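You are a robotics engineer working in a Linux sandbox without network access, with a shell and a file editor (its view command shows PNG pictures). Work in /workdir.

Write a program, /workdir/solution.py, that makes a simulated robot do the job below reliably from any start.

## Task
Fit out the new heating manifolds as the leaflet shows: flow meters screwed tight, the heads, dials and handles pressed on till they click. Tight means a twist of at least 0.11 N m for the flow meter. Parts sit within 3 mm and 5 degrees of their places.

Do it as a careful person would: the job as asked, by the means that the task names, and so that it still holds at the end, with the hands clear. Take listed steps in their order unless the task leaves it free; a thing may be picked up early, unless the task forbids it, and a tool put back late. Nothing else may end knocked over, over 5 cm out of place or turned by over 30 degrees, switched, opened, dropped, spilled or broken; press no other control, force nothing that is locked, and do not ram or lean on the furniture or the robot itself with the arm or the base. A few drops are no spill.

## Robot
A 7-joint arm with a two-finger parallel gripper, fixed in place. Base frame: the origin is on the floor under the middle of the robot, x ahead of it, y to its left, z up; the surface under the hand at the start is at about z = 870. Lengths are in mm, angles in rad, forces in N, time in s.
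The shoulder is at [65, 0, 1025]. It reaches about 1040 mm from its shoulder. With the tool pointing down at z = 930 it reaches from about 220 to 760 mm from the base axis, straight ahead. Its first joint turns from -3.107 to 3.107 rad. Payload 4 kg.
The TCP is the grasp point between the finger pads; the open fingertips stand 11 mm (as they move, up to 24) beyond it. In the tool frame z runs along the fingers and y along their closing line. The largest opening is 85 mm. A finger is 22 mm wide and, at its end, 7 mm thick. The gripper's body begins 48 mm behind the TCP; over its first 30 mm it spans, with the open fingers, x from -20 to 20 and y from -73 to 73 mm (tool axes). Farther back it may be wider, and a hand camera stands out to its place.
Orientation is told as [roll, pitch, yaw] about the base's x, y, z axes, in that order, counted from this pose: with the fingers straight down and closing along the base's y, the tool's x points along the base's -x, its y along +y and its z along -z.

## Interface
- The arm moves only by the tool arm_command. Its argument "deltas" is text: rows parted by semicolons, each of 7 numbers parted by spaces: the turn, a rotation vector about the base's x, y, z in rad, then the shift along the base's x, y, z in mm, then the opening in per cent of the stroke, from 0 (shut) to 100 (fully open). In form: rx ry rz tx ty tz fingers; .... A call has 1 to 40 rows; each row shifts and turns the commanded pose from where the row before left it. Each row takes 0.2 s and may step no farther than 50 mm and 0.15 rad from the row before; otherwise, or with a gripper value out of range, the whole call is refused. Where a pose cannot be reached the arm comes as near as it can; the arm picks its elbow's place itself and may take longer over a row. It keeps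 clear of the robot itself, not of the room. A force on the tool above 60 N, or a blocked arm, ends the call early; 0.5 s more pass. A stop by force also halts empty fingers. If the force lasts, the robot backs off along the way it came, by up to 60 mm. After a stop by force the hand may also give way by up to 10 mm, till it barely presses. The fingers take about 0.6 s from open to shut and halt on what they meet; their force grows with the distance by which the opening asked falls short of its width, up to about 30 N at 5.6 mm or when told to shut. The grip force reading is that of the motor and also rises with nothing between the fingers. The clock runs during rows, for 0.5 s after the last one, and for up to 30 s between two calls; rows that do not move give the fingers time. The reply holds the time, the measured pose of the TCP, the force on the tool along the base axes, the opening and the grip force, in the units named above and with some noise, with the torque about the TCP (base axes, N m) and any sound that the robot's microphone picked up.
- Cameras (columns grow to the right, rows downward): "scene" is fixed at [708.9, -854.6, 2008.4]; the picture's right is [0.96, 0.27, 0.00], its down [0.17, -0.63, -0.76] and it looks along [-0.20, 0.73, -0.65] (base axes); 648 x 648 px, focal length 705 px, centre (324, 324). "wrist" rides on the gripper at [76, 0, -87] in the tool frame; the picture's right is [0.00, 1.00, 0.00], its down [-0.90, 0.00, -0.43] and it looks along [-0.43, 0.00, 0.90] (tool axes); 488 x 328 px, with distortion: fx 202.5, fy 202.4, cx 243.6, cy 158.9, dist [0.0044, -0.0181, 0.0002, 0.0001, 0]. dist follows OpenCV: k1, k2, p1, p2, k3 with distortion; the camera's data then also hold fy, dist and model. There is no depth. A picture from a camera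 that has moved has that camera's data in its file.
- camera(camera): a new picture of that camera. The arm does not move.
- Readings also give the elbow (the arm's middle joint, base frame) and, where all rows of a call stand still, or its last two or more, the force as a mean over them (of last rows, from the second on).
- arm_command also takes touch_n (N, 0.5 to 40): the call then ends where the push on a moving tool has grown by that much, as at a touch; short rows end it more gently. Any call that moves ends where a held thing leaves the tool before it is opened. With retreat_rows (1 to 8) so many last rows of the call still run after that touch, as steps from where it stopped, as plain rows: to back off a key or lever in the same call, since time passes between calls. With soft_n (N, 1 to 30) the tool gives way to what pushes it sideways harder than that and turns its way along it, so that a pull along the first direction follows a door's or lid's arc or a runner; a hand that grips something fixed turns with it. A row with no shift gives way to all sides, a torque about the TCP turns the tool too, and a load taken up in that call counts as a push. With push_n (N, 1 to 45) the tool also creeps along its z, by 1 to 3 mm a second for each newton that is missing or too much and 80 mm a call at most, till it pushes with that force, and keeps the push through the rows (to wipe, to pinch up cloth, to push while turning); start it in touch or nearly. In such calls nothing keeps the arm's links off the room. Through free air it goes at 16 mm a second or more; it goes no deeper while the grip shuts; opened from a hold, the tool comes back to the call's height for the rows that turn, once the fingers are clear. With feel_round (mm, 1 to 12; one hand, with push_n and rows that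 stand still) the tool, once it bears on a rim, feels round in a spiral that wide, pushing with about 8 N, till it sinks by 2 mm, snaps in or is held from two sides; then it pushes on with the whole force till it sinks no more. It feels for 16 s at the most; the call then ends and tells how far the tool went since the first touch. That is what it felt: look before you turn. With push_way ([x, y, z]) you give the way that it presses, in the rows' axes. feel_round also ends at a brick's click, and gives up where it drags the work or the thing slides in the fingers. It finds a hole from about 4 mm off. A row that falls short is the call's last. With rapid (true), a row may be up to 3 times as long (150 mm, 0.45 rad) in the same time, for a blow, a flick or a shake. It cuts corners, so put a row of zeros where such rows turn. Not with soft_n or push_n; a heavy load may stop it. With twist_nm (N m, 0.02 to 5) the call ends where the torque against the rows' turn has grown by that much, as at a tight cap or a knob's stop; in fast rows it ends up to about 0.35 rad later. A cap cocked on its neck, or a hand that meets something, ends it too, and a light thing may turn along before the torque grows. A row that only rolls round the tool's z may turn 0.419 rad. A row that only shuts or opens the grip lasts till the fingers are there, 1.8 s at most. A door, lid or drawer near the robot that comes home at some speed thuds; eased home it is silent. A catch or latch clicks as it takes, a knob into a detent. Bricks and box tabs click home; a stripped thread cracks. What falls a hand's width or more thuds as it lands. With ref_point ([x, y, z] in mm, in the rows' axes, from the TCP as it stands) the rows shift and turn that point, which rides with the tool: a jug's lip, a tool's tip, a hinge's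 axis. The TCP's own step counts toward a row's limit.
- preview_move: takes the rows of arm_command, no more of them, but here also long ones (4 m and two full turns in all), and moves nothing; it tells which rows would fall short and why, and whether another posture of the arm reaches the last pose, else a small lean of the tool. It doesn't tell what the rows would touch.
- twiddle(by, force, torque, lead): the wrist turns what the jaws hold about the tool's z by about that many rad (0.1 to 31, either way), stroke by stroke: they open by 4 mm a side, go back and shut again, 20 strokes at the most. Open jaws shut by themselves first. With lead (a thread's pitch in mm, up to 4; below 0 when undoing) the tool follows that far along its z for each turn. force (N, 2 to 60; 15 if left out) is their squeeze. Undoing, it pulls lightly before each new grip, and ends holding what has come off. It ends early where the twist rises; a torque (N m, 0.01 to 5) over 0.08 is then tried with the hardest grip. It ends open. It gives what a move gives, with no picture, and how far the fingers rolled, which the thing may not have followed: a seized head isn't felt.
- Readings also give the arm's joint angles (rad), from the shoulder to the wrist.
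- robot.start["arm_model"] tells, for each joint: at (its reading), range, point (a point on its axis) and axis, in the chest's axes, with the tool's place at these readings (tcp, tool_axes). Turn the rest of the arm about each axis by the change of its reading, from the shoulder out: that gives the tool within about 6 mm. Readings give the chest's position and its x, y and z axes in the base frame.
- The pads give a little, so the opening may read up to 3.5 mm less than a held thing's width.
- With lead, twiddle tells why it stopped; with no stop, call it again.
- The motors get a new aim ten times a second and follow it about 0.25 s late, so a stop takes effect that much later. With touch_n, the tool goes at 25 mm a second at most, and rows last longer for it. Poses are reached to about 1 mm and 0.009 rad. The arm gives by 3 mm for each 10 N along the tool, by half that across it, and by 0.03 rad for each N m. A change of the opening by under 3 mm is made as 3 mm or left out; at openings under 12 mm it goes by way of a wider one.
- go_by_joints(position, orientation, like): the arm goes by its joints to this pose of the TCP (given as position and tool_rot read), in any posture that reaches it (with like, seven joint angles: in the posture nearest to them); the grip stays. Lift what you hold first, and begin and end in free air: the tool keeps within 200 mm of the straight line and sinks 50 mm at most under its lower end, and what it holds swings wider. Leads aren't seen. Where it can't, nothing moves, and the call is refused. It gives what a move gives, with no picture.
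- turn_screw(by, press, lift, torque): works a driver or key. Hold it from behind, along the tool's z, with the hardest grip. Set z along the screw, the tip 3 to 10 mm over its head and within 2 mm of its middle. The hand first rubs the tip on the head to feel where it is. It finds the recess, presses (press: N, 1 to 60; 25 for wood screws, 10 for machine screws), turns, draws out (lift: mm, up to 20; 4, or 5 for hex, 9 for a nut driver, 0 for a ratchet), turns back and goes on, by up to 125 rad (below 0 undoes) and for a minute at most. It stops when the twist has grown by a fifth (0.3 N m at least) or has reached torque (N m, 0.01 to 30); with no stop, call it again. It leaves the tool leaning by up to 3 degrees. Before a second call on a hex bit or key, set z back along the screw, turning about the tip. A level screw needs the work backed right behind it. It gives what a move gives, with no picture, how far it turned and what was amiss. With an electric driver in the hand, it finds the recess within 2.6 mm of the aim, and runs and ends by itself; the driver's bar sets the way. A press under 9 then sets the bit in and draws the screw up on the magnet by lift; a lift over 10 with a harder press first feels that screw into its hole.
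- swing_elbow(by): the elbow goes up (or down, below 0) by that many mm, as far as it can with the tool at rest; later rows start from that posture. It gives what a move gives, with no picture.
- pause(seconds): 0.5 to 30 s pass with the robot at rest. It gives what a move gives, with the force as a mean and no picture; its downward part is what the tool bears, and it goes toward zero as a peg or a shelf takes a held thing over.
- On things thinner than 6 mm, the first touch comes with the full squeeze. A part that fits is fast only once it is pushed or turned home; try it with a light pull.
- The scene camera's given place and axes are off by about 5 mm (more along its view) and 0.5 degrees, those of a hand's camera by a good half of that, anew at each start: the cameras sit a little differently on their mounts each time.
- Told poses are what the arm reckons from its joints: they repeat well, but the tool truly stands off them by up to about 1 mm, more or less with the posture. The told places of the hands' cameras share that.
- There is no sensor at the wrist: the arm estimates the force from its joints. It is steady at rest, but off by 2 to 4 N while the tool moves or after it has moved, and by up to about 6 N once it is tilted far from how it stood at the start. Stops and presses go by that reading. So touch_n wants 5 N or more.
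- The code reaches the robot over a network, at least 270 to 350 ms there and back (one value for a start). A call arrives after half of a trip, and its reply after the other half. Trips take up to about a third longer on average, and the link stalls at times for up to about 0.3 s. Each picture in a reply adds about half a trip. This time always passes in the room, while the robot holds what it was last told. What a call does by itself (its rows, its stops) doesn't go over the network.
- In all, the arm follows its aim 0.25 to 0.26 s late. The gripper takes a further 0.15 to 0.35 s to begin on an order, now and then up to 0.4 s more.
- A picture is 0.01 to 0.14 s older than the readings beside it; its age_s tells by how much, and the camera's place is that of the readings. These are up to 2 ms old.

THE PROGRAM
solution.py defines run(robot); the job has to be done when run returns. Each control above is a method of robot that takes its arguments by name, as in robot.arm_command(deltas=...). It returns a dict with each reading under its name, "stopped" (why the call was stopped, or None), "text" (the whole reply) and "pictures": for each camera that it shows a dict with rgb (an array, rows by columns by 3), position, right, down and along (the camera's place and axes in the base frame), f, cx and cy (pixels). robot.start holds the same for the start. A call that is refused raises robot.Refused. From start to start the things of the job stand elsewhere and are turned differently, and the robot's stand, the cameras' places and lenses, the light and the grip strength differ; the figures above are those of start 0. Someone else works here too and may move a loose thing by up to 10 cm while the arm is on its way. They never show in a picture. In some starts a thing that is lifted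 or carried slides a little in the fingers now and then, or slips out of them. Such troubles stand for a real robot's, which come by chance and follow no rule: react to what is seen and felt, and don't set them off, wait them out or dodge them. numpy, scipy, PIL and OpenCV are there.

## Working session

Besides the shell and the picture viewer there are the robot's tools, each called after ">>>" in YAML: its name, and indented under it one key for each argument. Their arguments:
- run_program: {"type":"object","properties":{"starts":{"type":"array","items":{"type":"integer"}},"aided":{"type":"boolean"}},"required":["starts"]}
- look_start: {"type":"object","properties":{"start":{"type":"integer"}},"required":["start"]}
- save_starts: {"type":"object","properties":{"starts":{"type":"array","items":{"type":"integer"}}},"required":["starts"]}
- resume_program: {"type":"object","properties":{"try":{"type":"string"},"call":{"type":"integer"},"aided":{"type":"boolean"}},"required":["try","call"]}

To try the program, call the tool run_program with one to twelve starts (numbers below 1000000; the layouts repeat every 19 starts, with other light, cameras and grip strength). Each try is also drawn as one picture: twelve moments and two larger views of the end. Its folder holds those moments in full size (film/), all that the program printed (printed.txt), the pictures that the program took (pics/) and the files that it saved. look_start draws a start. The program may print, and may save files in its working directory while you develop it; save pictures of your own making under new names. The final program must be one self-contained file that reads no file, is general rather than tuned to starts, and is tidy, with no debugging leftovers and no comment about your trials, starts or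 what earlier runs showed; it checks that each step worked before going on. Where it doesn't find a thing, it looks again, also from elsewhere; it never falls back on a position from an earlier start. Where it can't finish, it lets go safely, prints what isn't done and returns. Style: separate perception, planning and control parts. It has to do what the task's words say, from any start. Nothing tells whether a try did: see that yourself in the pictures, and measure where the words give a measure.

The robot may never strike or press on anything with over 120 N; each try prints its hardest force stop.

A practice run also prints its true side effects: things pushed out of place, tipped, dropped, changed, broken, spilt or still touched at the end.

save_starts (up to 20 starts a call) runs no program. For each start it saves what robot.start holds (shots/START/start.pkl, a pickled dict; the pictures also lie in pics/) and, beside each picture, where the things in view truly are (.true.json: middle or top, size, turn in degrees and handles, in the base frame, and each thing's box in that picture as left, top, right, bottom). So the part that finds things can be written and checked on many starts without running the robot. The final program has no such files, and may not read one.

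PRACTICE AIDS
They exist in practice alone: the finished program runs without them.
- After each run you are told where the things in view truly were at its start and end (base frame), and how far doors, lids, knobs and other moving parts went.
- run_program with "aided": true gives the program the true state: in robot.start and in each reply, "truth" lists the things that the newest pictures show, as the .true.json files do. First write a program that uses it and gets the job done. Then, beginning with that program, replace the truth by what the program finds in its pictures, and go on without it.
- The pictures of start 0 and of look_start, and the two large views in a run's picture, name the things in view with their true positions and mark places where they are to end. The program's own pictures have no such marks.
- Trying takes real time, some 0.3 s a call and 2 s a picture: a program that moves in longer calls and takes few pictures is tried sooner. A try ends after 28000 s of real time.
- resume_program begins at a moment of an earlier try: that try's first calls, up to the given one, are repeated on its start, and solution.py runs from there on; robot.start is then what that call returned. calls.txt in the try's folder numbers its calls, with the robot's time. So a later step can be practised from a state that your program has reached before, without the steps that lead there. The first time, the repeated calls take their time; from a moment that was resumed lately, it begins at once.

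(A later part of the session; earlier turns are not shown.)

```bash
cd /workdir/dev && cat src/c_view.py src/d_site.py
```

```text
# =============================================================================
# Perception: pictures
# =============================================================================

def ramp(value, low, high):
    return np.clip((value - low) / (high - low), 0, 1)


def peak(before, at, after):
    """Where, from the middle one, the parabola through three values has its top."""
    return np.clip(0.5 * (after - before) / np.maximum(2 * at - before - after, 1e-9), -0.5, 0.5)


@dataclass(frozen=True)
class Lens:
    """Takes points in a camera's own frame to pixels, and pixels to rays."""
    focal: tuple
    centre: tuple
    distortion: tuple
    size: tuple

    def bend(self, flat):
        k1, k2, p1, p2, k3 = self.distortion
        x, y = flat[..., 0], flat[..., 1]
        r = np.minimum(x * x + y * y, 2.5)
        gain = 1 + r * (k1 + r * (k2 + r * k3))
        return np.stack([x * gain + 2 * p1 * x * y + p2 * (r + 2 * x * x),
                         y * gain + p1 * (r + 2 * y * y) + 2 * p2 * x * y], -1)

    def project(self, points):
        flat = points[..., :2] / np.maximum(points[..., 2:], 1.0)
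        return self.bend(np.clip(flat, -4, 4)) * self.focal + self.centre

    def rays(self, pixels):
        seen = (np.asarray(pixels, float) - self.centre) / self.focal
        flat = seen.copy()
        for _ in range(5):
            flat += seen - self.bend(flat)
        return unit(np.concatenate([flat, np.ones_like(flat[..., :1])], -1))


@lru_cache(maxsize=2)
def all_rays(lens):
    return lens.rays(np.dstack(np.meshgrid(*map(np.arange, lens.size[::-1]))))


# How much a pixel looks like a material (0 to 1), from its redness, yellowness and
# brightness against the wood. The last one serves to find holes.
LOOKS = {
    'red': lambda red, yellow, light: ramp(red - 0.5 * yellow, 0.3, 0.65),
    'blue': lambda red, yellow, light: ramp(-red - yellow, 0.58, 0.88),
    'white': lambda red, yellow, light: (
        ramp(-yellow - 0.5 * red, 0.08, 0.2) * ramp(-red - yellow, 0.75, 0.55) * ramp(red, 0.2, 0.05)
        * (ramp(light, -1.6, -1.1) + ramp(light, -0.9, -0.5)) / 2),
    'brass': lambda red, yellow, light: ramp(yellow, 0.18, 0.42) * ramp(red - 0.5 * yellow, 0.45, 0.2),
    'dark': lambda red, yellow, light: ramp(light, -0.5, -1.0) * ramp(yellow, 0.0, -0.15),
    'shade': lambda red, yellow, light: (
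        ramp(light, -0.5, -0.9) * ramp(yellow, 0.0, -0.12) * ramp(red, 0.25, 0.1)
        * (0.6 + 0.4 * ramp(light, -1.9, -1.5))),
    'gloom': lambda red, yellow, light: 0.7 * ramp(light, -1.1, -1.6),
    'wood': lambda red, yellow, light: ramp(np.abs(yellow), 0.2, 0.1) * ramp(np.abs(red), 0.18, 0.1),
    'rosy': lambda red, yellow, light: np.clip(red - 0.3 * yellow, -0.01, 0.15) * (red < 0.35),
    'hollow': lambda red, yellow, light: ramp(
        cv2.medianBlur(np.uint8(light * 50 + 180), 31) / np.float32(50) - 3.6 - light, 0.3, 0.9),
    'light': lambda red, yellow, light: np.maximum(light, -1.2)}


class View:
    """A picture with its camera. The tool's pose and the opening are given for the hand's camera."""

    def __init__(self, picture, tool=None, opening=None, correction=np.eye(4)):
        self.rgb = np.asarray(picture['rgb'])
        axes = np.array([picture['right'], picture['down'], picture['along']], float).T
        self.told = pose(picture['position'], Rotation.from_matrix(axes).as_matrix())
        self.lens = Lens((picture['f'], picture.get('fy', picture['f'])), (picture['cx'], picture['cy']),
                         tuple(picture.get('dist', np.zeros(5))), self.rgb.shape[:2])
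        self.tool, self.opening = tool, opening
        self.layers = {}
        self.correct(correction)

    def correct(self, correction):
        """Allows for the way in which the camera really sits on its mount."""
        self.pose = self.told @ correction
        self.eye = self.pose[:3, 3]

    def project(self, points, camera=None):
        camera = self.pose if camera is None else camera
        return self.lens.project((points - camera[:3, 3]) @ camera[:3, :3])

    def rays(self, pixels):
        return self.lens.rays(pixels) @ self.pose[:3, :3].T

    def scale(self, points):
        """Pixels per mm at these points."""
        return self.lens.focal[0] / np.maximum((points - self.eye) @ self.pose[:3, 2], 1.0)

    @staticmethod
    def read(image, pixels):
        """Interpolated values of an image; zero outside of it."""
        flat = pixels.reshape(-1, 2).astype(np.float32)
        padded = np.pad(flat, ((0, -len(flat) % 512 if len(flat) else 512), (0, 0)))
        values = cv2.remap(image, padded.reshape(-1, 512, 2), None, cv2.INTER_LINEAR)
        values = values.reshape((-1,) + image.shape[2:])[:len(flat)]
        return values.reshape(pixels.shape[:-1] + image.shape[2:])

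    def render(self, solids):
        """For each pixel, the distance to and the number of the solid seen (-1 for none)."""
        size = self.lens.size
        depth, number = np.full(size, np.inf, np.float32), np.full(size, -1)
        for i, solid in enumerate(moved(solids, inverse(self.pose))):
            points = solid.outline()
            ahead = points[:, 2] > 5
            if ahead.any():
                pixels = self.lens.project(points) if ahead.all() else np.array([(0, 0), size[::-1]])
                left, top = np.maximum(pixels.min(0) - 2, 0).astype(int)
                right, bottom = np.maximum(pixels.max(0) + 3, 0).astype(int)
                window = np.s_[top:bottom, left:right]
                entry = solid.entry(np.zeros(3), all_rays(self.lens)[window])
                number[window][entry < depth[window]] = i
                depth[window] = np.minimum(depth[window], entry)
        return depth, number

    @cached_property
    def hand(self):
        """The solids of the hand that can get into the picture."""
        if self.tool is None:
            return []
        pads, linkage = finger_solids(self.opening)
        return moved(pads + linkage + HAND_BODY[:2], self.tool)

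    @cached_property
    def open_sight(self):
        """One where the hand leaves the view free."""
        sight = np.ones(self.lens.size, np.uint8)
        for solid in self.hand:
            hull = cv2.convexHull(np.round(self.project(solid.outline())).astype(np.int32))
            cv2.fillConvexPoly(sight, hull, 0)
        return cv2.erode(sight, np.ones((5, 5)), borderValue=0)

    @cached_property
    def smooth(self):
        return cv2.GaussianBlur(self.rgb.astype(np.float32), (0, 0), 0.6)

    def tints(self):
        """Redness, yellowness and brightness as log ratios, counted from those of the wood."""
        red, green, blue = np.log(self.smooth + 4).transpose(2, 0, 1)
        tints = np.stack([red - green, green - blue, red])
        wood = (np.abs(tints[0] - 0.28) < 0.2) & (np.abs(tints[1] - 0.38) < 0.22) & (red > 4)
        usual = np.median(tints[:, wood], 1) if wood.mean() > 0.03 else np.array([0.2, 0.3, 4.9])
        return tints - usual.astype(np.float32)[:, None, None]

    def layer(self, name):
        if name not in self.layers:
            if name == 'gleam':
                layer = np.log(np.clip(self.smooth[..., 0] - self.smooth[..., 2], 15, 110))
            else:
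                layer = LOOKS[name](*self.tints())
            self.layers[name] = layer.astype(np.float32)
        return self.layers[name]

    @cached_property
    def paints(self):
        tints = self.tints()
        shares = {paint: LOOKS[paint](*tints) for paint in PAINTS}
        shares['white'] = np.maximum(shares['white'], ramp(self.smooth.min(-1), 200, 225))
        return np.dstack(list(shares.values())).astype(np.float32)


def mosaic(views, name, points):
    """The mean of a layer at points in space, and in how many pictures each point is."""
    total, count = 0, 0.0
    for view in views:
        pixels = view.project(points)
        sight = view.read(view.open_sight, pixels)
        total, count = total + sight * view.read(view.layer(name), pixels), count + sight
    return (total / (count + 0.3)).astype(np.float32), count


# =============================================================================
# Perception: the manifolds, the block and the bench
# =============================================================================

def manifold_landmarks():
    """Layers of (colour, height, spots): each spot is (x, y, weight) in the manifold frame."""
    brass = [(x, y, 1) for x, y, _ in FLOW_PORTS + RETURN_PORTS]
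    brass += [(x, y - 25, -0.5) for x, y, _ in FLOW_PORTS + RETURN_PORTS]
    valves = [(x, y, 1) for x in (-BAR, BAR) for y in (35, 55, 75, 95, -278)]
    valves += [(x - 30, y, 0.7) for x, y, _ in FLOW_PORTS]
    valves += [(x, y, -0.7) for x in (-90, 0, 90) for y in (35, 65, 95)]
    valves += [(x, y, -0.7) for x in (-BAR, BAR) for y in (-30, 125, -305)]
    plate = [(x, y, 0.3) for x in (-75, 0, 75) for y in range(-290, 100, 25)]
    plate += [(x, y, -0.3) for x in (-110, 115) for y in range(-290, 100, 25)]
    plate += [(x, y, -0.3) for x in range(-75, 76, 25) for y in (-325, 125)]
    return [('brass', 70, brass), ('brass', 42, valves), ('dark', 12, plate)]


def search_layers(views, layers, middle, span, yaws, cell):
    """Slides a flat pattern over the bench. Returns (score, pose) for each yaw, best first."""
    margin = int(max(norm(np.array(spots)[:, :2]).max() for _, _, spots in layers) / cell) + 2
    half = int(span / cell)
    offsets = np.arange(-half - margin, half + margin + 1) * cell
    grid = np.stack(np.meshgrid(offsets + middle[0], offsets + middle[1]), -1)
    maps = []
    for colour, height, _ in layers:
        points = np.dstack([grid, np.full(grid.shape[:2], BENCH_LEVEL + height)])
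        maps.append(cv2.GaussianBlur(mosaic(views, colour, points)[0], (0, 0), 7 / cell))
    results = []
    for yaw in yaws:
        score, spin = 0, turn(Z, yaw)[:2, :2]
        for image, (_, _, spots) in zip(maps, layers):
            for x, y, weight in spots:
                column, row = np.round(spin @ (x, y) / cell).astype(int) + margin
                score = score + weight * image[row:row + 2 * half + 1, column:column + 2 * half + 1]
        row, column = np.unravel_index(score.argmax(), score.shape)
        place = grid[row + margin, column + margin]
        results.append((score[row, column], pose((*place, BENCH_LEVEL)) @ turn(Z, yaw)))
    return sorted(results, key=lambda result: -result[0])


def spot_manifold(views):
    """Rough poses of the manifolds anywhere within reach, the likeliest first."""
    found = search_layers(views, manifold_landmarks(), (100, 0), 900, circle(90), 6)
    kept = []
    for score, T in found:
        if all(norm(T[:3, 3] - other[:3, 3]) > 60 or T[:3, 0] @ other[:3, 0] < 0.9
               for _, other in kept):
            kept.append((score, T))
    return kept[:4]


def block_landmarks():
    holes = [(x, y, 1) for (x, y, _), _ in HOLES]
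    blanks = [(x, y, -0.3) for x in (-46, 0, 46) for y in (0, 30, 60, 95)]
    blanks += [(x, y, -0.3) for x in (-69, -23, 23, 69) for y in (30, 95)]
    face = [(x, y, 0.3) for x, y, _ in blanks]
    return [('hollow', 26, holes + blanks), ('wood', 26, face)]


# A ring is a centre, the picture layer that shows it, and bands of (from, to, weight) in radius.
PORT_BANDS = ((5.5, 8.3, -1.0), (9.3, 13.5, 1.6), (14.5, 17.0, -0.6))
POCKET_BANDS = ((1.0, 4.2, -1.0), (5.0, 8.7, 1.6), (9.5, 12.0, -0.6))
MANIFOLD_RINGS = ([(port, 'gleam', PORT_BANDS) for port in FLOW_PORTS + RETURN_PORTS]
                  + [(pocket, 'gleam', POCKET_BANDS) for pocket in POCKETS.values()])
BLOCK_RINGS = [(hole, 'light', ((bore / 2 - 2.5, bore / 2, -1.0), (bore / 2, bore / 2 + 2.5, 1.0)))
               for hole, bore in HOLES]


def find_ring(view, centre, layer, bands, reach):
    """Where a level ring shows within `reach` of a point: (point, strength), or None."""
    cell, outer = 0.4, bands[-1][1]
    slope = angle_between(view.eye - centre, Z)
    rim = view.project(centre + heading(circle(12)) * outer)
    if slope > 0.9 or view.scale(centre) < 0.55 or view.read(view.open_sight, rim).min() < 1:
        return None
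    size, margin = int(outer / cell) + 1, int(reach / cell) + 1
    steps = np.arange(-size - margin, size + margin + 1) * cell
    grid = np.dstack([*np.meshgrid(steps, steps), np.zeros((len(steps),) * 2)])
    patch = view.read(view.layer(layer), view.project(centre + grid))
    radius = norm(grid[margin:-margin, margin:-margin])
    kernel = 0
    for low, high, weight in bands:
        band = ramp(radius, low - cell, low + cell) * ramp(radius, high + cell, high - cell)
        kernel = kernel + weight * band / band.sum()
    match = cv2.matchTemplate(patch, kernel.astype(np.float32), cv2.TM_CCORR)
    row, column = np.unravel_index(match.argmax(), match.shape)
    if not (0 < row < 2 * margin and 0 < column < 2 * margin):
        return None
    offset = [column + peak(*match[row, column - 1:column + 2]) - margin,
              row + peak(*match[row - 1:row + 2, column]) - margin, 0]
    return centre + np.array(offset) * cell, match[row, column]


def calibrate(views, places, ring_sets):
    """Fits the places of things with rings on them, and the seat of the hand's camera.

    Returns the places, the camera's correction and how many rings each thing agrees with.
    """
    def unpack(x):
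        moves = [nudged(T, np.r_[step[:3], 0, 0, step[3] / 200])
                 for T, step in zip(places, x[6:].reshape(-1, 4))]
        return moves, pose(x[:3], rotation_by(x[3:6] / 200))

    def misses(x):
        moves, correction = unpack(x)
        return np.concatenate([
            (view.project(apply(moves[k], centres), view.told @ correction) - pixels) * trust
            for view, k, centres, pixels, trust in sightings])

    def residuals(x):
        return np.r_[misses(x).ravel(), x[:6] / 20, x[8::4] / 3]

    x = np.zeros(6 + 4 * len(places))
    for reach, spread in ((11, 2.0), (5, 0.7), (2.5, 0.4)):
        moves, correction = unpack(x)
        sightings = []
        for view, (k, rings) in itertools.product(views, enumerate(ring_sets)):
            view.correct(correction)
            found = [(ring[0], find_ring(view, apply(moves[k], ring[0]), *ring[1:], reach))
                     for ring in rings]
            found = [(centre, view.project(hit[0])) for centre, hit in found if hit and hit[1] > 0.3]
            if found:
                trust = 1.0 if rings[0][1] == 'light' else 0.6
                sightings.append((view, k, *map(np.array, zip(*found)), trust))
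        if not sightings:
            return places, np.eye(4), [0] * len(places)
        x = least_squares(residuals, x, loss='cauchy', f_scale=spread).x
    moves, correction = unpack(x)
    for view in views:
        view.correct(correction)
    owners = np.concatenate([[k] * len(centres) for _, k, centres, _, _ in sightings])
    return moves, correction, np.bincount(owners[norm(misses(x)) < 0.7], minlength=len(places))


def find_bench(views, manifold):
    """The bench's frame, from its front edge, which runs roughly along the manifolds."""
    edge = [(side * x, y, side) for x in (3, 8) for side in (-1, 1) for y in range(-600, 601, 20)]
    yaws = yaw_of(manifold) + np.linspace(-0.06, 0.06, 25)
    middle = apply(manifold, PLATE.pose[:3, 3])
    bench = search_layers(views, [('wood', 0, edge)], middle - 140 * manifold[:3, 0], 50, yaws, 2)[0][1]
    return bench @ pose(apply(inverse(bench), middle) * Y)


def find_knobs(views, bench):
    """Solids for the knobs, which are rosier than the bench, and for the stretches not seen."""
    cell = 2.0
    x, y = np.meshgrid(BENCH_DEPTH + np.array([3, 6, 9]), np.arange(-800, 801, cell))
    rosy, count = mosaic(views, 'rosy', apply(bench, np.dstack([x, y, 0 * x + 29])))
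    rosy = ndimage.gaussian_filter1d(rosy.mean(1), 3 / cell)
    taken = (rosy - ndimage.median_filter(rosy, int(120 / cell)) > 0.025) | (count.min(1) < 0.9)
    labels = ndimage.label(ndimage.maximum_filter1d(taken, int(10 / cell)))[0]
    return [solid for span, in ndimage.find_objects(labels) for solid in knobs(y[span, 0][[0, -1]])]


def bench_grid(bench, cell):
    """Points all over the stretch of the bench that the arm can reach."""
    x, y = np.meshgrid(np.arange(0, BENCH_DEPTH + 20, cell), np.arange(-740, 741, cell))
    return apply(bench, np.dstack([x, y, 0 * x]))


def find_clutter(views, site):
    """Posts that stand for foreign things. A dark patch too wide for a tool is taken for a mat."""
    cell = 4.0
    grid = bench_grid(site.bench, cell)
    dark = np.uint8(mosaic(views, 'dark', grid)[0] > 0.42)
    for operation, size in ((cv2.MORPH_CLOSE, 13), (cv2.MORPH_OPEN, 9)):
        dark = cv2.morphologyEx(dark, operation, cv2.getStructuringElement(cv2.MORPH_ELLIPSE, (size, size)))
    labels, count = ndimage.label(dark)
    posts = []
    for patch in (grid[labels == label] for label in range(1, count + 1)):
        middle = patch.mean(0)
        if 2200 < len(patch) * cell ** 2 < 12000 and clearance(site.fixtures(), middle, 200.0) > 150:
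            width = 2 * norm(patch - middle).max()
            posts.append(post(width, BENCH_LEVEL, BENCH_LEVEL + 75, 'any', middle[:2]))
    return posts


def find_bare(views, site):
    """Spots on the bench with nothing but wood, or loose parts, round them."""
    cell = 10.0
    grid = bench_grid(site.bench, cell)
    bare = (mosaic(views, 'wood', grid)[0] > 0.5) | (clearance(site.part_solids(), grid) < 30)
    bare = ndimage.uniform_filter(bare.astype(float), 11, mode='constant') > 0.85
    return grid[::2, 7::2][bare[::2, 7::2]]


class Site:
    """Where everything on the bench is, as far as it is known."""

    def __init__(self):
        self.manifold = self.bench = self.block = None
        self.knobs, self.clutter = knobs((-2000, 2000)), []
        self.parts, self.astray, self.seats = [], [], []
        self.bare = np.zeros((0, 3))

    def place(self, manifold):
        """Notes where the manifolds are; until it is measured, the bench is guessed from that."""
        self.manifold, self.seats = manifold, seats_on(manifold)
        self.bench = manifold @ pose(PLATE.pose[:3, 3] * Y - 130 * X)

    @property
    def loose(self):
        return [part for part in self.parts if not part.fitted]

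    def wanted(self):
        """The kinds of which some are still to be fitted."""
        return [kind for kind, count in STOCK.items()
                if sum(part.fitted and part.kind is kind for part in self.parts) < count]

    def missing(self):
        """The kinds of which some are not accounted for."""
        return [kind for kind, count in STOCK.items()
                if sum(part.kind is kind for part in self.parts) < count]

    def fill(self, seat, part):
        self.parts = [other for other in self.parts
                      if other is part or other.fitted or norm((other.pose - seat.pose)[:3, 3]) > 12]
        seat.part, part.pose, part.fitted = part, seat.pose, True

    def vacate(self, seat):
        seat.part.fitted = False
        seat.part = None

    def furniture(self):
        return moved([BENCH_TOP, DRAWERS] + self.knobs + knobs((-2000, 2000), [(260, 900)]), self.bench)

    def fixtures(self):
        block = [] if self.block is None else [BLOCK.moved(self.block)]
        return moved(MANIFOLD, self.manifold) + block + self.clutter

    def part_solids(self, without=()):
        return [solid for part in self.parts if part not in without for solid in part.solids]

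    def obstacles(self, without=()):
        return self.furniture() + self.fixtures() + self.part_solids(without)

    def scenery(self, without=()):
        """What a camera sees; the rows of knobs are mostly gaps, so they hide nothing."""
        return moved([BENCH_TOP, DRAWERS], self.bench) + self.fixtures() + self.part_solids(without)

    def skyline(self):
        """Few and plain solids that cover everything."""
        top = max([80.0] + [apply(part.pose, part.kind.hull)[:, 2].max() - BENCH_LEVEL
                            for part in self.parts if part.fitted])
        return (moved([BENCH_TOP, box((BENCH_DEPTH, 900), (-2000, 2000), (0, 900)),
                       box((-20, 900), (-2000, 2000), (0, 80))], self.bench)
                + [box((-66, 66), (-262, 96), (0, top)).moved(self.manifold)])

    def floor(self, points):
        """The height of the bench, the plate or the block under each point."""
        level = np.full(points.shape[:-1], BENCH_LEVEL)
        for slab in (PLATE.moved(self.manifold), BLOCK.moved(self.block)):
            local = np.abs(slab.local(points))
            over = (local[..., 0] < slab.half[0]) & (local[..., 1] < slab.half[1])
            level = np.where(over, slab.pose[2, 3] + slab.half[2], level)
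        return level

    def rest(self, kind, spots, yaws, tilt):
        """Poses in which a part rests at this tilt with its middle over these spots."""
        leaning = turn(X, tilt) @ pose(-kind.pivot)
        height = self.floor(spots) - apply(leaning, kind.hull)[:, 2].min()
        return pose(spots * (1, 1, 0) + Z * height[..., None]) @ turn(Z, yaws) @ leaning

    def holes(self, kind):
        """Poses in which a part stands in a hole of the block, each with the play it has there."""
        return [(self.block @ pose(hole - Z * kind.shoulder), bore - kind.shank)
                for hole, bore in HOLES if bore > kind.shank]

    def perches(self, kind):
        """Poses in which a part may have been left loose on a seat."""
        return [seat.perch for seat in self.seats if seat.kind is kind and seat.vacant and seat.visited]

    def stands(self, kind):
        """Poses in which a part stands in a hole, or loosely on a seat."""
        return [stand for stand, _ in self.holes(kind)] + self.perches(kind)

    def standing(self, part):
        return part.tilt < 0.25 and any(norm((part.pose - T)[:3, 3]) < 7 for T in self.stands(part.kind))
```

```bash
cd /workdir/dev && cat src/e_parts.py
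```

```text
# =============================================================================
# Perception: the parts
# =============================================================================

LOOKALIKES = {'red': ('red', 'any'), 'white': ('white', 'steel', 'any'),
              'blue': ('blue', 'any'), 'brass': ('brass', 'any')}


class Evidence:
    """What a picture says for or against each paint, apart from what known things explain."""

    def __init__(self, view, known):
        self.view = view
        tints, white = view.tints(), PAINTS.index('white')
        self.votes = np.float16(np.maximum(2 * np.moveaxis(view.paints, -1, 0), LOOKS['gloom'](*tints)) - 1)
        self.votes[white] = np.maximum(self.votes[white], LOOKS['shade'](*tints) - 1)
        self.depth = np.where(view.open_sight > 0, np.float32(np.inf), np.float32(0))
        self.explain(known, 'any')

    def explain(self, solids, elsewhere=''):
        depth, number = self.view.render(solids)
        self.depth = np.minimum(self.depth, depth)
        colours = [solid.colour for solid in solids] + [elsewhere]
        for votes, paint in zip(self.votes, PAINTS):
            alike = np.uint8([colour in LOOKALIKES[paint] for colour in colours])[number]
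            alike = cv2.dilate(alike, np.ones((3, 3), np.uint8)) > 0
            votes[alike] = np.minimum(votes[alike], 0)

    def cells(self, pixels):
        columns, rows = np.moveaxis(np.rint(pixels).astype(int), -1, 0)
        return np.clip(rows, 0, self.depth.shape[0] - 1), np.clip(columns, 0, self.depth.shape[1] - 1)

    def depth_at(self, pixels):
        return self.depth[self.cells(pixels)]

    def sample(self, points, paints):
        """The votes at these points, and whether the points are in sight."""
        rows, columns = self.cells(self.view.project(points))
        in_sight = self.depth[rows, columns] > norm(points - self.view.eye) - 2
        return self.votes[paints, rows, columns].astype(float), in_sight

    def worth(self, point):
        """How much this picture counts for what lies round a point."""
        pixel = self.view.project(point)
        inside = np.all((pixel > -10) & (pixel < np.add(self.view.lens.size[::-1], 10)))
        return inside * min(self.view.scale(point), 1.2) ** 2 * unit(self.view.eye - point)[2]


def weigh(kind, poses, evidence):
    """For each pose: the area that the pictures bear out, the area in sight and the whole area.

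    `evidence` holds pairs of a weight and a picture's evidence. What a part hides of
    itself is allowed for only where a single pose is weighed.
    """
    points, normals, paints = kind.patches
    places = apply(poses, points)
    sums = 0
    for weight, picture in evidence:
        toward = unit(apply(inverse(poses), picture.view.eye) - kind.pivot)
        areas = weight * np.maximum(toward @ normals.T, 0)
        if len(poses) == 1:
            areas *= ~hidden(kind.solids, apply(inverse(poses[0]), picture.view.eye), points)
        votes, in_sight = picture.sample(places, paints)
        sums = sums + np.stack([areas * in_sight * votes, areas * in_sight, areas]).sum(-1)
    return sums


def best_pictures(evidence, point, count=4):
    """The pictures that show a place best, with weights that add up to one."""
    around = point + np.vstack([heading(circle(6)) * 14, Z * 8])
    worths = np.array([picture.worth(point) * picture.sample(around, 0)[1].mean()
                       for picture in evidence])
    order = [i for i in np.argsort(-worths)[:count] if worths[i] > max(0.05, 0.15 * worths.max())]
    return [(worths[i] / worths[order].sum(), evidence[i]) for i in order]


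def buried(kind, poses, solids):
    """For each pose, the share of the part that would be inside these solids."""
    return np.mean(clearance(solids, apply(poses, kind.skin[::5]), 1.0) < -2.5, -1)


def guess_poses(kinds, seed, pictures, site):
    """The likeliest kinds and rough poses of a part near a seed."""
    random = np.random.default_rng(0)
    fixtures = [solid for solid in site.fixtures() if solid.distance(seed) < 50]

    def rank(kind, tilt, states):
        poses = site.rest(kind, seed + states * (1, 1, 0), states[:, 2], np.radians(tilt))
        gain, seen, _ = weigh(kind, poses, pictures)
        gain -= 0.05 * seen * (tilt != kind.tilts[0]) + 800 * buried(kind, poses, fixtures)
        order = np.argsort(-gain)
        return gain[order[0]], kind, poses[order[0]], tilt, states[order]

    guesses = []
    for kind in kinds:
        size = max(solid.half[0] for solid in kind.solids)
        for tilt in kind.tilts:
            plain = kind.round and tilt % 180 == 0
            rings = ((0.3, 6), (0.6, 12), (0.9, 12)) if plain else ((0.55, 6),)
            offsets = np.vstack([np.zeros(3)] + [heading(circle(n)) * r * size for r, n in rings])
            guesses.append(rank(kind, tilt, np.vstack([offsets + Z * yaw
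                                                       for yaw in circle(1 if plain else 12)])))
    for spread in (1.0, 0.8, 0.6, 0.4, 0.25):
        best = max(guess[0] for guess in guesses)
        guesses = [guess for guess in guesses if guess[0] >= best - spread * (0.6 * abs(best) + 100)]
        for i, (_, kind, _, tilt, states) in enumerate(guesses):
            elite = states[:int(6 * spread) + 1]
            noise = random.normal(size=(36, 3)) * spread * (4.5, 4.5, 0.2)
            guesses[i] = rank(kind, tilt, np.vstack([elite, elite[np.arange(36) % len(elite)] + noise]))
    guesses = [guess[:3] for guess in guesses]
    guesses += [(weigh(kind, T[None], pictures)[0, 0], kind, T) for kind in kinds
                for T in site.stands(kind) if norm((T[:3, 3] - seed)[:2]) < 30]
    guesses.sort(key=lambda guess: -guess[0])
    return [(kind, T) for gain, kind, T in guesses[:3] if gain > max(0.55 * guesses[0][0], 10)]


def seeds(evidence, site):
    """Places on the bench with paint that nothing known explains, as (paints, point)."""
    cell = 4.0
    grid = bench_grid(site.bench, cell)
    grid[..., 2] = site.floor(grid) + 20
    total, count = 0, 0.05
    for picture in evidence:
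        votes, in_sight = picture.sample(grid, np.arange(len(PAINTS))[:, None, None])
        weight = in_sight * picture.view.scale(grid) ** 2 * unit(picture.view.eye - grid)[..., 2] ** 4
        total, count = total + weight * np.maximum(votes, 0), count + weight
    shares = ndimage.gaussian_filter(total / count, (0, 6 / cell, 6 / cell))
    nearby = ndimage.maximum_filter(shares, (1, 9, 9)) > 0.12
    shares[PAINTS.index('brass')] *= 0.45
    share = shares.max(0)
    peaks = np.argwhere((share == ndimage.maximum_filter(share, 5)) & (share > 0.1))
    for row, column in sorted(peaks, key=lambda cell: -share[tuple(cell)]):
        yield set(itertools.compress(PAINTS, nearby[:, row, column])), grid[row, column]


def trace_edges(kind, T, picture, reach):
    """Searches a picture for the edges of a part within `reach` pixels of where they should be.

    Returns points in the part's frame, the normals in the picture, where along them
    the edges are, how clear each is (0 to 1), and which way along them is outward.
    """
    view, solids = picture.view, moved(kind.solids, T)
    spacing = max(1.5, 2.0 / view.scale(T[:3, 3]))
    points, tangents, insets = map(np.vstack, zip(*[solid.edges(view.eye, spacing) for solid in solids]))
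    pixels = view.project(points)
    normals = unit(view.project(points + 0.1 * tangents) - pixels)[:, ::-1] * (1, -1)
    distances = norm(points - view.eye)
    keep = cast(solids, view.eye, unit(points - view.eye))[0] > distances - 0.3
    for side in (-2, 2):
        keep &= picture.depth_at(pixels + side * normals) > distances - 4
    paints = np.array([PAINTS.index(s.colour) if s.colour in PAINTS else -1 for s in solids] + [-1])
    before, after = (paints[cast(solids, view.eye, view.rays(pixels + side * normals))[1]]
                     for side in (-0.5, 0.5))
    keep &= before != after
    points, normals, before, after = (a[keep] for a in (points + insets, normals, before, after))
    pixels = view.project(points)

    steps = np.arange(-reach - 2, reach + 2.1, 0.5)
    lines = pixels[:, None] + steps[:, None] * normals[:, None]
    rgb, shares = view.read(view.smooth, lines), view.read(view.paints, lines)
    shares = np.concatenate([shares, np.zeros_like(shares[..., :1])], -1)
    each = np.arange(len(points))
    fall = shares[each, :, before] - shares[each, :, after]
    fall = (fall[:, :-6] + fall[:, 1:-5] - fall[:, 5:-1] - fall[:, 6:]) / 2
    change = norm(rgb[:, 4:-2] - rgb[:, 2:-4]) / (norm(rgb[:, 3:-3]) + 30)
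    steps = steps[3:-3]
    response = change * np.clip(fall + 0.1, 0, 0.7) * np.exp(-0.7 * (steps / reach) ** 2)
    best = response[:, 1:-1].argmax(1) + 1
    found = steps[best] + 0.5 * peak(*(change[each, best + i] for i in (-1, 0, 1)))
    return (apply(inverse(T), points), normals, np.sum(pixels * normals, 1) + found,
            ramp(response[each, best], 0.005, 0.04), 1.0 * (after < 0) - (before < 0))


def fit_outline(kind, T, pictures, leeway, axes=np.eye(3), reaches=(4, 3, 2, 1.5)):
    """Fits a part's pose to its edges. Returns the pose and the share of edges that agree.

    `leeway` is how far the pose may be off, along and about the given axes. A seventh
    unknown is by how many pixels blur and glare make the part look swollen.
    """
    stiffness = block_diag(axes, axes, 1).T / np.r_[leeway, 0.25][:, None]
    prior = stiffness.T @ stiffness
    probes = np.vstack([np.zeros(6), np.diag([0.1] * 3 + [0.003] * 3)])
    step, agreed = np.zeros(7), 0.0
    for reach in reaches:
        poses = nudged(T, step[:6] + probes, kind.pivot)
        traces = []
        for picture in pictures:
            points, normals, places, *rest = trace_edges(kind, poses[0], picture, reach)
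            traces.append((places - np.sum(picture.view.project(apply(poses, points)) * normals, -1), *rest))
        misses, clearness, outward = map(np.hstack, zip(*traces))
        if len(clearness) < 12:
            return T, 0.0
        slopes = np.vstack([(misses[0] - misses[1:]) / np.diag(probes[1:])[:, None], outward]).T
        miss, change = misses[0] - step[6] * outward, np.zeros(7)
        for _ in range(5):
            left = miss - slopes @ change
            weighted = slopes.T * 0.5 * clearness / (1 + (left / (0.35 * reach)) ** 2)
            change = np.linalg.solve(weighted @ slopes + prior, weighted @ miss - prior @ step)
        step += change
        agreed = np.mean(clearness * (np.abs(left) < 1))
    return nudged(T, step[:6], kind.pivot), agreed


def fit_resting(kind, T, evidence, site):
    """Refines the pose of a part that rests on something. Also tells how many edges agree."""
    pictures = [picture for _, picture in best_pictures(evidence, apply(T, kind.pivot))]
    if not pictures:
        return T, 0.0
    rise, lean = (2.5, 0.07) if len(pictures) > 1 else (1.0, 0.03)
    T, agreed = fit_outline(kind, T, pictures, (8, 8, rise, lean, lean, 0.3))
    middle = apply(T, kind.pivot)
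    tilt = min(np.radians(kind.tilts), key=lambda tilt: abs(tilt - angle_between(T[:3, 2], Z)))
    level = np.cross(Z, T[:3, 2])
    yaw = np.arctan2(level[1], level[0]) if kind.round and norm(level) > 0.3 else yaw_of(T)
    props = [solid for solid in site.fixtures() if solid.distance(middle) < 45]
    propped = clearance(props, apply(T, kind.hull) + 4 * Z, 10.0).min() < 3.5
    for plain in [*site.stands(kind), site.rest(kind, middle, yaw, tilt)]:
        if norm(apply(plain, kind.pivot) - middle) < 7 and angle_between(plain[:3, 2], T[:3, 2]) < 0.22:
            plain, plainly = fit_outline(kind, plain, pictures, (8, 8, 0.15, 0.002, 0.002, 0.3),
                                         reaches=(3, 2, 1.5))
            if plainly > (0.9 if propped else 0.8) * agreed:
                return plain, plainly
    return T, agreed


def appraise(part, evidence):
    """The area that the pictures bear out, its share of what is in sight, and the share in sight."""
    pictures = best_pictures(evidence, part.middle)
    if not pictures:
        return 0.0, 0.0, 0.0
    gain, seen, whole = weigh(part.kind, part.pose[None], pictures)[:, 0]
    return gain, gain / (seen + 0.05 * whole), seen / whole


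def convincing(merit, share):
    """Whether edges and paint together show that a part is there."""
    return merit > 0.36 and share > min(0.05, 0.55 - merit)


def empty_port(part, pictures):
    """Whether what seems an insert in a port shows that port's rim and bore, not an even brass top."""
    if part.kind is not INSERT or part.middle[2] < BENCH_LEVEL + 70:
        return False
    face = np.vstack([heading(circle(16)) * radius for radius in (4.5, 6.5, 8.5)]) + Z * 30.7
    for view in (picture.view for _, picture in pictures):
        pixels = view.project(apply(part.pose, face))
        bright, dim = np.percentile(view.read(view.smooth, pixels)[:, 0] + 4, (85, 15))
        if bright < 1.75 * dim and view.read(view.paints, pixels)[:, PAINTS.index('brass')].mean() > 0.12:
            return False
    return True


def has_room(part, site, taken):
    """Whether a part can be where it seems to be, beside what is known and the solids just found."""
    others = site.part_solids() + taken
    if site.standing(part):
        return clearance(taken + [solid for other in site.loose for solid in other.solids], part.middle) > 1
    return (buried(part.kind, part.pose, site.fixtures()) < 0.08
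            and buried(part.kind, part.pose, others) < 0.2 and clearance(others, part.middle) > 1)


def spot_parts(evidence, site, hints=()):
    """Parts that show in the pictures and are not known yet. Hints are parts seen there before."""
    found = []
    perched = [Part(kind, perch) for kind in site.missing() for perch in site.perches(kind)]
    hints = [*hints, *[part for part in perched if appraise(part, evidence)[1] > -0.1]]
    for paints, seed in [*seeds(evidence, site), *[(set(hint.kind.signs), hint.middle) for hint in hints]]:
        pictures = best_pictures(evidence, seed)
        taken = [solid for part in found for solid in part.solids]
        kinds = [kind for kind in site.wanted() if paints & set(kind.signs)]
        if not pictures or not kinds or clearance(taken, seed) < 6:
            continue
        guesses = guess_poses(kinds, seed, pictures, site)
        guesses += [(hint.kind, hint.pose) for hint in hints
                    if hint.kind in kinds and clearance(hint.solids, seed) < 10]
        options = []
        for kind, T in guesses:
            part = Part(kind, *fit_resting(kind, T, evidence, site))
            gain, share, in_sight = appraise(part, evidence)
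            if (convincing(part.merit, share) and in_sight > 0.3 and has_room(part, site, taken)
                    and not empty_port(part, pictures)):
                options.append(((gain + 20) * part.merit ** 2, part))
        if options:
            found.append(max(options, key=lambda option: option[0])[1])
            for picture in evidence:
                picture.explain(found[-1].solids)
    return found


def review(views, site, subject=None):
    """Brings the loose parts of the site, and above all the subject, in line with new pictures."""
    loose = site.loose
    evidence = [Evidence(view, site.scenery(loose)) for view in views]
    doubted = []
    for part in loose:
        others = site.part_solids([part])
        clear = [picture for picture in evidence if picture.worth(part.middle) > 0.1
                 and hidden(others, picture.view.eye, apply(part.pose, part.kind.hull)).mean() < 0.3]
        if clear:
            _, share, in_sight = appraise(part, clear)
            close = part is subject or max(picture.worth(part.middle) for picture in clear) > 1
            if in_sight > 0.6 and (close or share < -0.2):
                doubted.append(part)
    site.parts = [part for part in site.parts if part not in doubted]
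    for picture in evidence:
        picture.explain([solid for part in site.loose for solid in part.solids])
    found = spot_parts(evidence, site, doubted)
    site.astray = sorted(doubted, key=lambda old: old is not subject) + site.astray
    for old in list(site.astray):
        alike = [part for part in found if part.kind is old.kind and norm(part.middle - old.middle) < 110]
        if alike:
            new = min(alike, key=lambda part: norm(part.middle - old.middle))
            found.remove(new)
            old.pose, old.merit = new.pose, new.merit
            site.astray.remove(old)
            site.parts.append(old)
    site.parts += found


def track(part, views, site):
    """A part's pose refined in new pictures: None if it is not there, unchanged if it is hidden."""
    kind, evidence = part.kind, [Evidence(view, site.scenery([part])) for view in views]
    if appraise(part, evidence[-1:])[2] < 0.3:
        return part.pose
    for chosen in (evidence[-1:], evidence):
        seen = Part(kind, *fit_resting(kind, part.pose, chosen, site))
        shows = seen.merit > 0.5 or convincing(seen.merit + 0.06, appraise(seen, chosen)[1])
        if not shows or norm(seen.middle - part.middle) > 6:
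            return None
    swing = np.cross(part.pose[:3, 2], seen.pose[:3, 2]) if kind.round else turn_between(part.pose, seen.pose)
    return nudged(part.pose, np.r_[seen.middle - part.middle, swing], kind.pivot)


def fit_in_hand(kind, T, view, site):
    """The pose of a held part. The given one stands unless the part has plainly slid or turned.

    One picture tells little of depth, so the part is taken to slide downward only.
    """
    picture, across = Evidence(view, site.scenery()), view.tool[:3, 1]
    down = unit(across * across[2] - Z)
    axes, pads = frame(down, np.cross(across, down)), apply(view.tool, Z * (fingertip(view.opening) - 8))
    steps = np.array([np.r_[down * slide, across * angle] for slide in np.arange(-2, 15, 2.0)
                      for angle in np.linspace(-0.75, 0.75, 21)])
    poses = nudged(T, steps, apply(inverse(T), pads))
    gains, _, wholes = weigh(kind, poses, [(1.0, picture)])
    guess = poses[np.argmax(gains / wholes.mean() - norm(steps * (1, 1, 1, 20, 20, 20)) / 150)]
    fits = [fit_outline(kind, T, [picture], (1.2, 0.8, 1.2, 0.01, 0.03, 0.01), axes, (3, 2, 1.5))]
    fits += [fit_outline(kind, start, [picture], (0.7, 0.8, 4, 0.02, 0.1, 0.02), axes, (5, 3, 2, 1.5))
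             for start in (T, guess)]
    gains, areas, _ = np.hstack([weigh(kind, fit[None], [(1.0, picture)]) for fit, _ in fits])
    merits, shares = np.array([merit for _, merit in fits]), gains / (areas[0] + 1)
    best = 1 + np.argmax((merits + shares)[1:])
    seen = fits[best][0]
    pixels = norm(view.project(apply(seen, kind.hull)) - view.project(apply(T, kind.hull))).mean()
    plain = merits[best] > max(merits[0] + 0.15, 0.45) and shares[best] > shares[0] + 0.05 and pixels > 3
    return seen if plain else T


def seated(seat, views, site):
    """Whether a part is home on its seat, as far as the pictures tell."""
    kind, others = seat.kind, [other.part for other in (seat, seat.base) if other]
    evidence = [Evidence(view, site.scenery(others)) for view in views]
    best = best_pictures(evidence, apply(seat.pose, kind.pivot) + Z * 12)
    if not best or appraise(seat.part, evidence)[2] < 0.5:
        return True
    if empty_port(seat.part, best):
        return False
    pictures = [picture for _, picture in best]
    fits = [fit_outline(kind, T, pictures, (0.4, 0.4, 3, 0.01, 0.01, 0.03), reaches=(3, 2, 1.5))
            for T in (seat.pose, seat.perch)]
    T, merit = max(fits, key=lambda fit: fit[1])
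    return merit > 0.4 and (T - seat.pose)[2, 3] < 4
```

```bash
cd /workdir/dev && cat rec.py L.py c1.py c2.py ed.py build.py; ls ../runs
```

```text
import pickle, time, traceback, os
class Rec:
    """Logs every call to log.pkl (a stream of pickles)."""
    def __init__(s, robot):
        s.r = robot; s.start = robot.start; s.Refused = robot.Refused; s.f = open('log.pkl', 'wb'); s.n = 0; s.t = 0; s.truth = []
        s.put(('start', {}, robot.start))
    def put(s, item): pickle.dump(item, s.f); s.f.flush()
    def __getattr__(s, name):
        def f(**kw):
            s.n += 1
            try: r = getattr(s.r, name)(**kw)
            except s.Refused as e:
                s.put((name, kw, 'refused ' + str(e))); raise
            s.t = r.get('time', s.t)
            if name == 'camera': s.truth = r.get('truth') or []
            s.put((name, kw, {k: v for k, v in r.items() if k not in ('pictures', 'truth') or name == 'camera'})); return r
        return f
def site_state(site):
    return dict(M=site.manifold, bench=site.bench, block=site.block, clutter=[(c.pose, c.half) for c in site.clutter], bare=site.bare, knobs=[(c.pose, c.half) for c in site.knobs],
                parts=[(p.kind.name, p.pose, p.merit, p.fitted) for p in site.parts], seats=[site.parts.index(s.part) if s.part in site.parts else None for s in site.seats])
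def instrument(job, robot):
    out = open('trace.txt', 'w')
    def say(*a): print(robot.n, '%.0fs' % robot.t, *a, file=out, flush=True)
    def inM(p): return apply(inverse(job.site.manifold), p).round().astype(int).tolist()
    def nm(k): return k.name.replace('valve ', '').replace('flow ', '')
    def where(p): return '%s%s t%.0f m%.2f' % (nm(p.kind), str(inM(p.middle)).replace(' ', ''), np.degrees(p.tilt), p.merit)
    def terr(kind, T, R=np.eye(3)):
        z = kind.hull[:, 2]; c = apply(T, Z * (z.min() + z.max()) / 2); w = kind.name.split()[-1]
        ts = [t for t in robot.truth if 'centre' in t and (w in t['name'] or (w == 'dial' and 'thermo' in t['name']))]
        if not ts: return ''
        t = min(ts, key=lambda t: norm(c - t['centre']))
        return 'TRUE%s t%s' % (str(((t['centre'] - c) @ R).round(1).tolist()).replace(' ', ''), t.get('tilt'))
    def wrap_(obj, name, before=None, after=None, loud=False):
        f = getattr(obj, name)
        def g(*a, **k):
            if before: before(*a, **k)
            t = time.process_time()
            try: r = f(*a, **k)
            except Trouble as e:
                if loud: say('  TROUBLE in', name, type(e).__name__, e, 'at', inM(job.arm.tool[:3, 3]) if job.site.manifold is not None else '', [f.name for f in traceback.extract_tb(e.__traceback__) if f.name != "g"][1:3])
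                raise
            if after: after(r, time.process_time() - t, *a, **k)
            return r
        setattr(obj, name, g)
    def snap(tag, **k): robot.put(('site', dict(tag=tag, **k), dict(site_state(job.site), correction=job.arm.correction)))
    def picked(k, t, part, seat, *a):
        if any(f.name == 'shove' for f in traceback.extract_stack()): return
        snap('pick', part=job.site.parts.index(part), seat=seat and job.site.seats.index(seat))
        say('plan', where(part), terr(part.kind, part.pose), 'NONE' if k is None else 'c%.1f w%.0f/%d sl%.0f lean%.0f -> %s%.0f %s' % (k.cost, k.grip.width, k.opening, np.degrees(k.grip.slant), np.degrees(angle_between(k.path[2][:3, 2], -Z)), k.landing.manner, np.degrees(angle_between(k.landing.pose[:3, 2], Z)), inM(k.landing.pose[:3, 3])[:2]), '%.1fs' % t)
    wrap_(job.planner, 'pick', after=picked)
    wrap_(job.lookout, 'set_up', after=lambda r, t: (snap('setup'), say('setup %.0fs' % t, (inverse(job.site.manifold) @ job.site.bench)[:2, 3].round(1), 'clutter', [inM(c.pose[:3, 3])[:2] for c in job.site.clutter], len(job.site.bare), 'missing', [k.name for k in job.site.missing()], len(job.site.parts), '; '.join(where(p) for p in job.site.parts if p.merit < 0.55))), loud=True)
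    wrap_(job.lookout, 'search', before=lambda *a: snap('search'), after=lambda r, t, k: say('SEARCH', k.name, '; '.join(where(p) for p in job.site.loose if p.kind is k)))
    wrap_(job.lookout, 'look_round', before=lambda *a: snap('round'), after=lambda r, t, p, k: say('  ROUND', k.name, 'LOST' if k in job.site.missing() else '', '; '.join(where(p) for p in job.site.loose if p.kind is k)))
    wrap_(job.lookout, 'inspect', before=lambda p: snap('inspect', part=job.site.parts.index(p)))
    wrap_(job.hand, 'reach_for', after=lambda r, t, p, *a: say('  reach', terr(p.kind, p.pose, job.arm.tool[:3, :3]), 'short %.1f' % norm((r[0] - job.arm.tool)[:3, 3])))
    wrap_(job.hand, 'lower', after=lambda r, t, *a: say('  lowered %.1f' % r, job.arm.sounds))
    wrap_(job.hand, 'feel_in', after=lambda r, t, *a: say('  FELT', job.arm.stopped[16:50], job.arm.sounds))
    for name in ('press_on', 'screw_in'):
        wrap_(job.hand, name, after=lambda r, t, tool, *a, name=name: say('  ' + name, r, '%.1f' % job.hand.short_of(tool), job.arm.sounds, job.arm.reading.get('fingers rolled', '')))
    wrap_(job.hand, 'press_home', before=lambda p: say('  THUMB'), after=lambda *a: say('  thumbed', job.arm.sounds), loud=True)
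    wrap_(job.planner, 'shove', after=lambda r, t, p, l: say('  SHOVE', r and (r.shift @ job.site.manifold[:3, :3]).round(), '%.1fs' % t))
    wrap_(job.hand, 'put_aside', before=lambda: say('  PUT ASIDE'), loud=True)
    wrap_(job.hand, 'replan', after=lambda r, t, *a: say('  REPLAN', r.manner, inM(r.pose[:3, 3])))
    wrap_(job, 'advance', loud=True)
    fih, sc = fit_in_hand, seated
    def fit_in_hand_(kind, T, view, *a):
        S = fih(kind, T, view, *a); R = view.tool[:3, :3]
        robot.put(('inhand', dict(kind=kind.name), dict(T=T, S=S, correction=job.arm.correction)))
        say('  inhand', 'same' if S is T else 'MOVED %s %s' % ((apply(S - T, kind.pivot) @ R).round(1), np.degrees(turn_between(T, S) @ R).round(0)), terr(kind, T, R)); return S
    def seat_check_(seat, views, site):
        snap('seat', seat=site.seats.index(seat), views=len(views)); r = sc(seat, views, site)
        say('  seat', site.seats.index(seat), r, terr(seat.kind, seat.pose)); return r
    globals().update(fit_in_hand=fit_in_hand_, seated=seat_check_)
    return say
_run, _Job = run, Job
def run(robot):
    robot = Rec(robot); job = _Job(robot); say = instrument(job, robot)
    globals()['Job'] = lambda robot: job
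    try: _run(robot)
    except Exception:
        say('CRASH', traceback.format_exc()); raise
    say('END cpu %.0f' % time.process_time(), job.undone())
from data import *
import os,time
K={k.name:k for k in STOCK}
def run_dir(tag):
    tag=str(tag)
    if '_' in tag:
        a,b=tag.split('_'); return f'/workdir/runs/{int(a):03d}_start{b}'
    return sorted(glob.glob(f'/workdir/runs/*_start{tag}'))[-1]
def stream(tag):
    f=open(run_dir(tag)+'/log.pkl','rb'); out=[]
    while True:
        try: out.append(pickle.load(f))
        except Exception: return out
def site_of(d):
    s=Site(); s.manifold,s.bench,s.block,s.bare=d['M'],d['bench'],d['block'],d['bare']
    s.clutter=[Solid(p,h,True,'any') for p,h in d['clutter']]
    if 'knobs' in d: s.knobs=[Solid(p,h,False,'any') for p,h in d['knobs']]
    s.parts=[Part(K[n],T,m,f) for n,T,m,f in d['parts']]; s.seats=seats_on(s.manifold)
    for seat,i in zip(s.seats,d.get('seats',[])): seat.part=None if i is None else s.parts[i]
    return s
class Log:
    def __init__(s,tag):
        s.items=stream(tag); s.start=s.items[0][2]; s.pics={}; s.calls={}; s.sites=[]; s.inhand=[]; n=0; last=s.start; s.correction=np.eye(4)
        for name,kw,r in s.items[1:]:
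            if name=='site': s.sites.append((n,kw,r)); s.correction=r['correction']; continue
            if name=='inhand': s.inhand.append((n,kw,r)); continue
            n+=1; s.calls[n]=(name,kw,r)
            if isinstance(r,str): continue
            if 'grip_width' in r: last=r
            if name=='camera' and kw['camera']=='wrist': s.pics[n]=(r['pictures']['wrist'],tool_of(last),min(85,max(0,last['grip_width'])))
    def view(s,n): return View(*s.pics[n],s.correction)
    def site(s,n): return site_of([r for m,kw,r in s.sites if m<=n][-1])
    def show(s,a,b):
        M=inverse(s.sites[0][2]['M'])
        for n in range(a,b+1):
            name,kw,r=s.calls[n]
            k={x:y for x,y in kw.items() if x not in('deltas','like','position','orientation','push_way')}
            if isinstance(r,str) or name=='camera': print(n,name,r if isinstance(r,str) else ''); continue
            T=M@tool_of(r); extra={x:y for x,y in r.items() if y and x not in ('time','position','tool_rot','ft_force','torque','grip_width','finger_force','joint angles','elbow','chest position','chest axes','text','pictures','mean force','truth')}
            print(n,name[:6],k,T[:3,3].round(1),'z',T[:3,2].round(2),'F',r['ft_force'],'w',r['grip_width'],str(extra)[:150])
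from L import *
import gc
# collect channel cases from logs
cases={}
for d in sorted(glob.glob('/workdir/runs/01[79]_*')+glob.glob('/workdir/runs/02*_*')):
    t=d.split('/')[-1].replace('_start','_')
    if not os.path.exists(d+'/trace.txt'): continue
    import re
    if not any(abs(int(m[0]))<26 and -280<int(m[1])<110 and int(m[2])<45 for m in re.findall(r'plan [a-z ]*\[(-?\d+),(-?\d+),(-?\d+)\]',open(d+'/trace.txt').read())): continue
    L=Log(t); seen=[]
    for n,kw,r in L.sites:
        if kw['tag']!='pick': continue
        k,T,m,f=r['parts'][kw['part']]; x,y,z=apply(inverse(r['M'])@T,K[k].pivot)
        if abs(x)<26 and -280<y<110 and z<45 and all(norm(np.array([x,y,z])-s)>4 for s in seen):
            seen.append(np.array([x,y,z])); cases[f'{t}:{n}']=({k:v for k,v in L.start.items() if k not in('pictures','truth')},kw,r)
    del L; gc.collect()
pickle.dump(cases,open('channel.pkl','wb'))
from L import *
cases=pickle.load(open('channel.pkl','rb'))
def case(name):
    st,kw,r=cases[name]; site=site_of(r); kin=Kinematics(st); return site,site.parts[kw['part']],Planner(kin,site,Router(kin,site))
def describe(site,p,pl,k):
    Mi=inverse(site.manifold); T=k.path[2]; g=k.grip; ends=apply(inverse(g.tool),np.outer((0,66),Z)); ends[:,2]=fingertip(g.width)-ends[:,2]
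    s=pl.hazards(p)
    return 'c%.1f w%.0f/%d ends(x,depth)%s gap %.1f/%.1f z%s'%(k.cost,g.width,k.opening,ends[:,[0,2]].round().astype(int).tolist(),pl.gaps(s,T,k.opening),pl.gaps(s,T,g.width),(Mi@T)[:3,2].round(2)[:2])
if __name__=='__main__':
  for name in (sys.argv[1:] or cases):
    site,p,pl=case(name); Mi=inverse(site.manifold); a=(Mi@p.pose)[:3,2]; t=time.time(); k=pl.pick(p,None)
    pen=clearance(site.fixtures()[1:],apply(p.pose,p.kind.skin)).min()
    print(name,p.kind.name[-5:],apply(Mi,p.middle).round().astype(int),'psi%.0f pen%.1f'%(np.degrees(np.arctan2(a[0],a[1])),pen),describe(site,p,pl,k) if k else None,'%.1fs'%(time.time()-t),flush=True)
def sub(f,a,b,n=1):
    p='/workdir/dev/src/'+f; s=open(p).read(); assert s.count(a)>=1,(f,a); assert n==0 or s.count(a)==n,(f,a,s.count(a)); open(p,'w').write(s.replace(a,b))
import glob,sys
def source(upto='z'):
    return ''.join(open(f).read() for f in sorted(glob.glob('/workdir/dev/src/*.py')) if f.split('/')[-1][0]<=upto)
if __name__=='__main__':
    s=source()
    open('/workdir/dev/sol.py','w').write(s)
    for extra in sys.argv[1:]: s+='\n\n'+open(extra).read()
    open('/workdir/solution.py','w').write(s)
002_start1
003_start1
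004_start1
005_start1
006_start10
007_start1
008_start1
009_start0
010_start1
010_start2
010_start3
010_start4
010_start5
010_start6
010_start7
010_start8
010_start9
011_start10
011_start11
011_start12
011_start13
011_start14
011_start15
011_start16
011_start17
011_start18
012_start2
013_start2
013_start4
013_start9
014_start1
014_start12
014_start14
014_start2
014_start4
014_start9
015_start9
016_start9
017_start0
017_start1
017_start10
017_start11
017_start12
017_start14
017_start17
017_start5
018_start10
019_start0
019_start10
019_start12
019_start17
019_start3
019_start6
019_start7
019_start8
020_start19
020_start27
020_start28
020_start32
020_start34
020_start35
020_start36
020_start37
021_start38
021_start40
021_start42
021_start43
021_start50
021_start52
021_start54
021_start56
```

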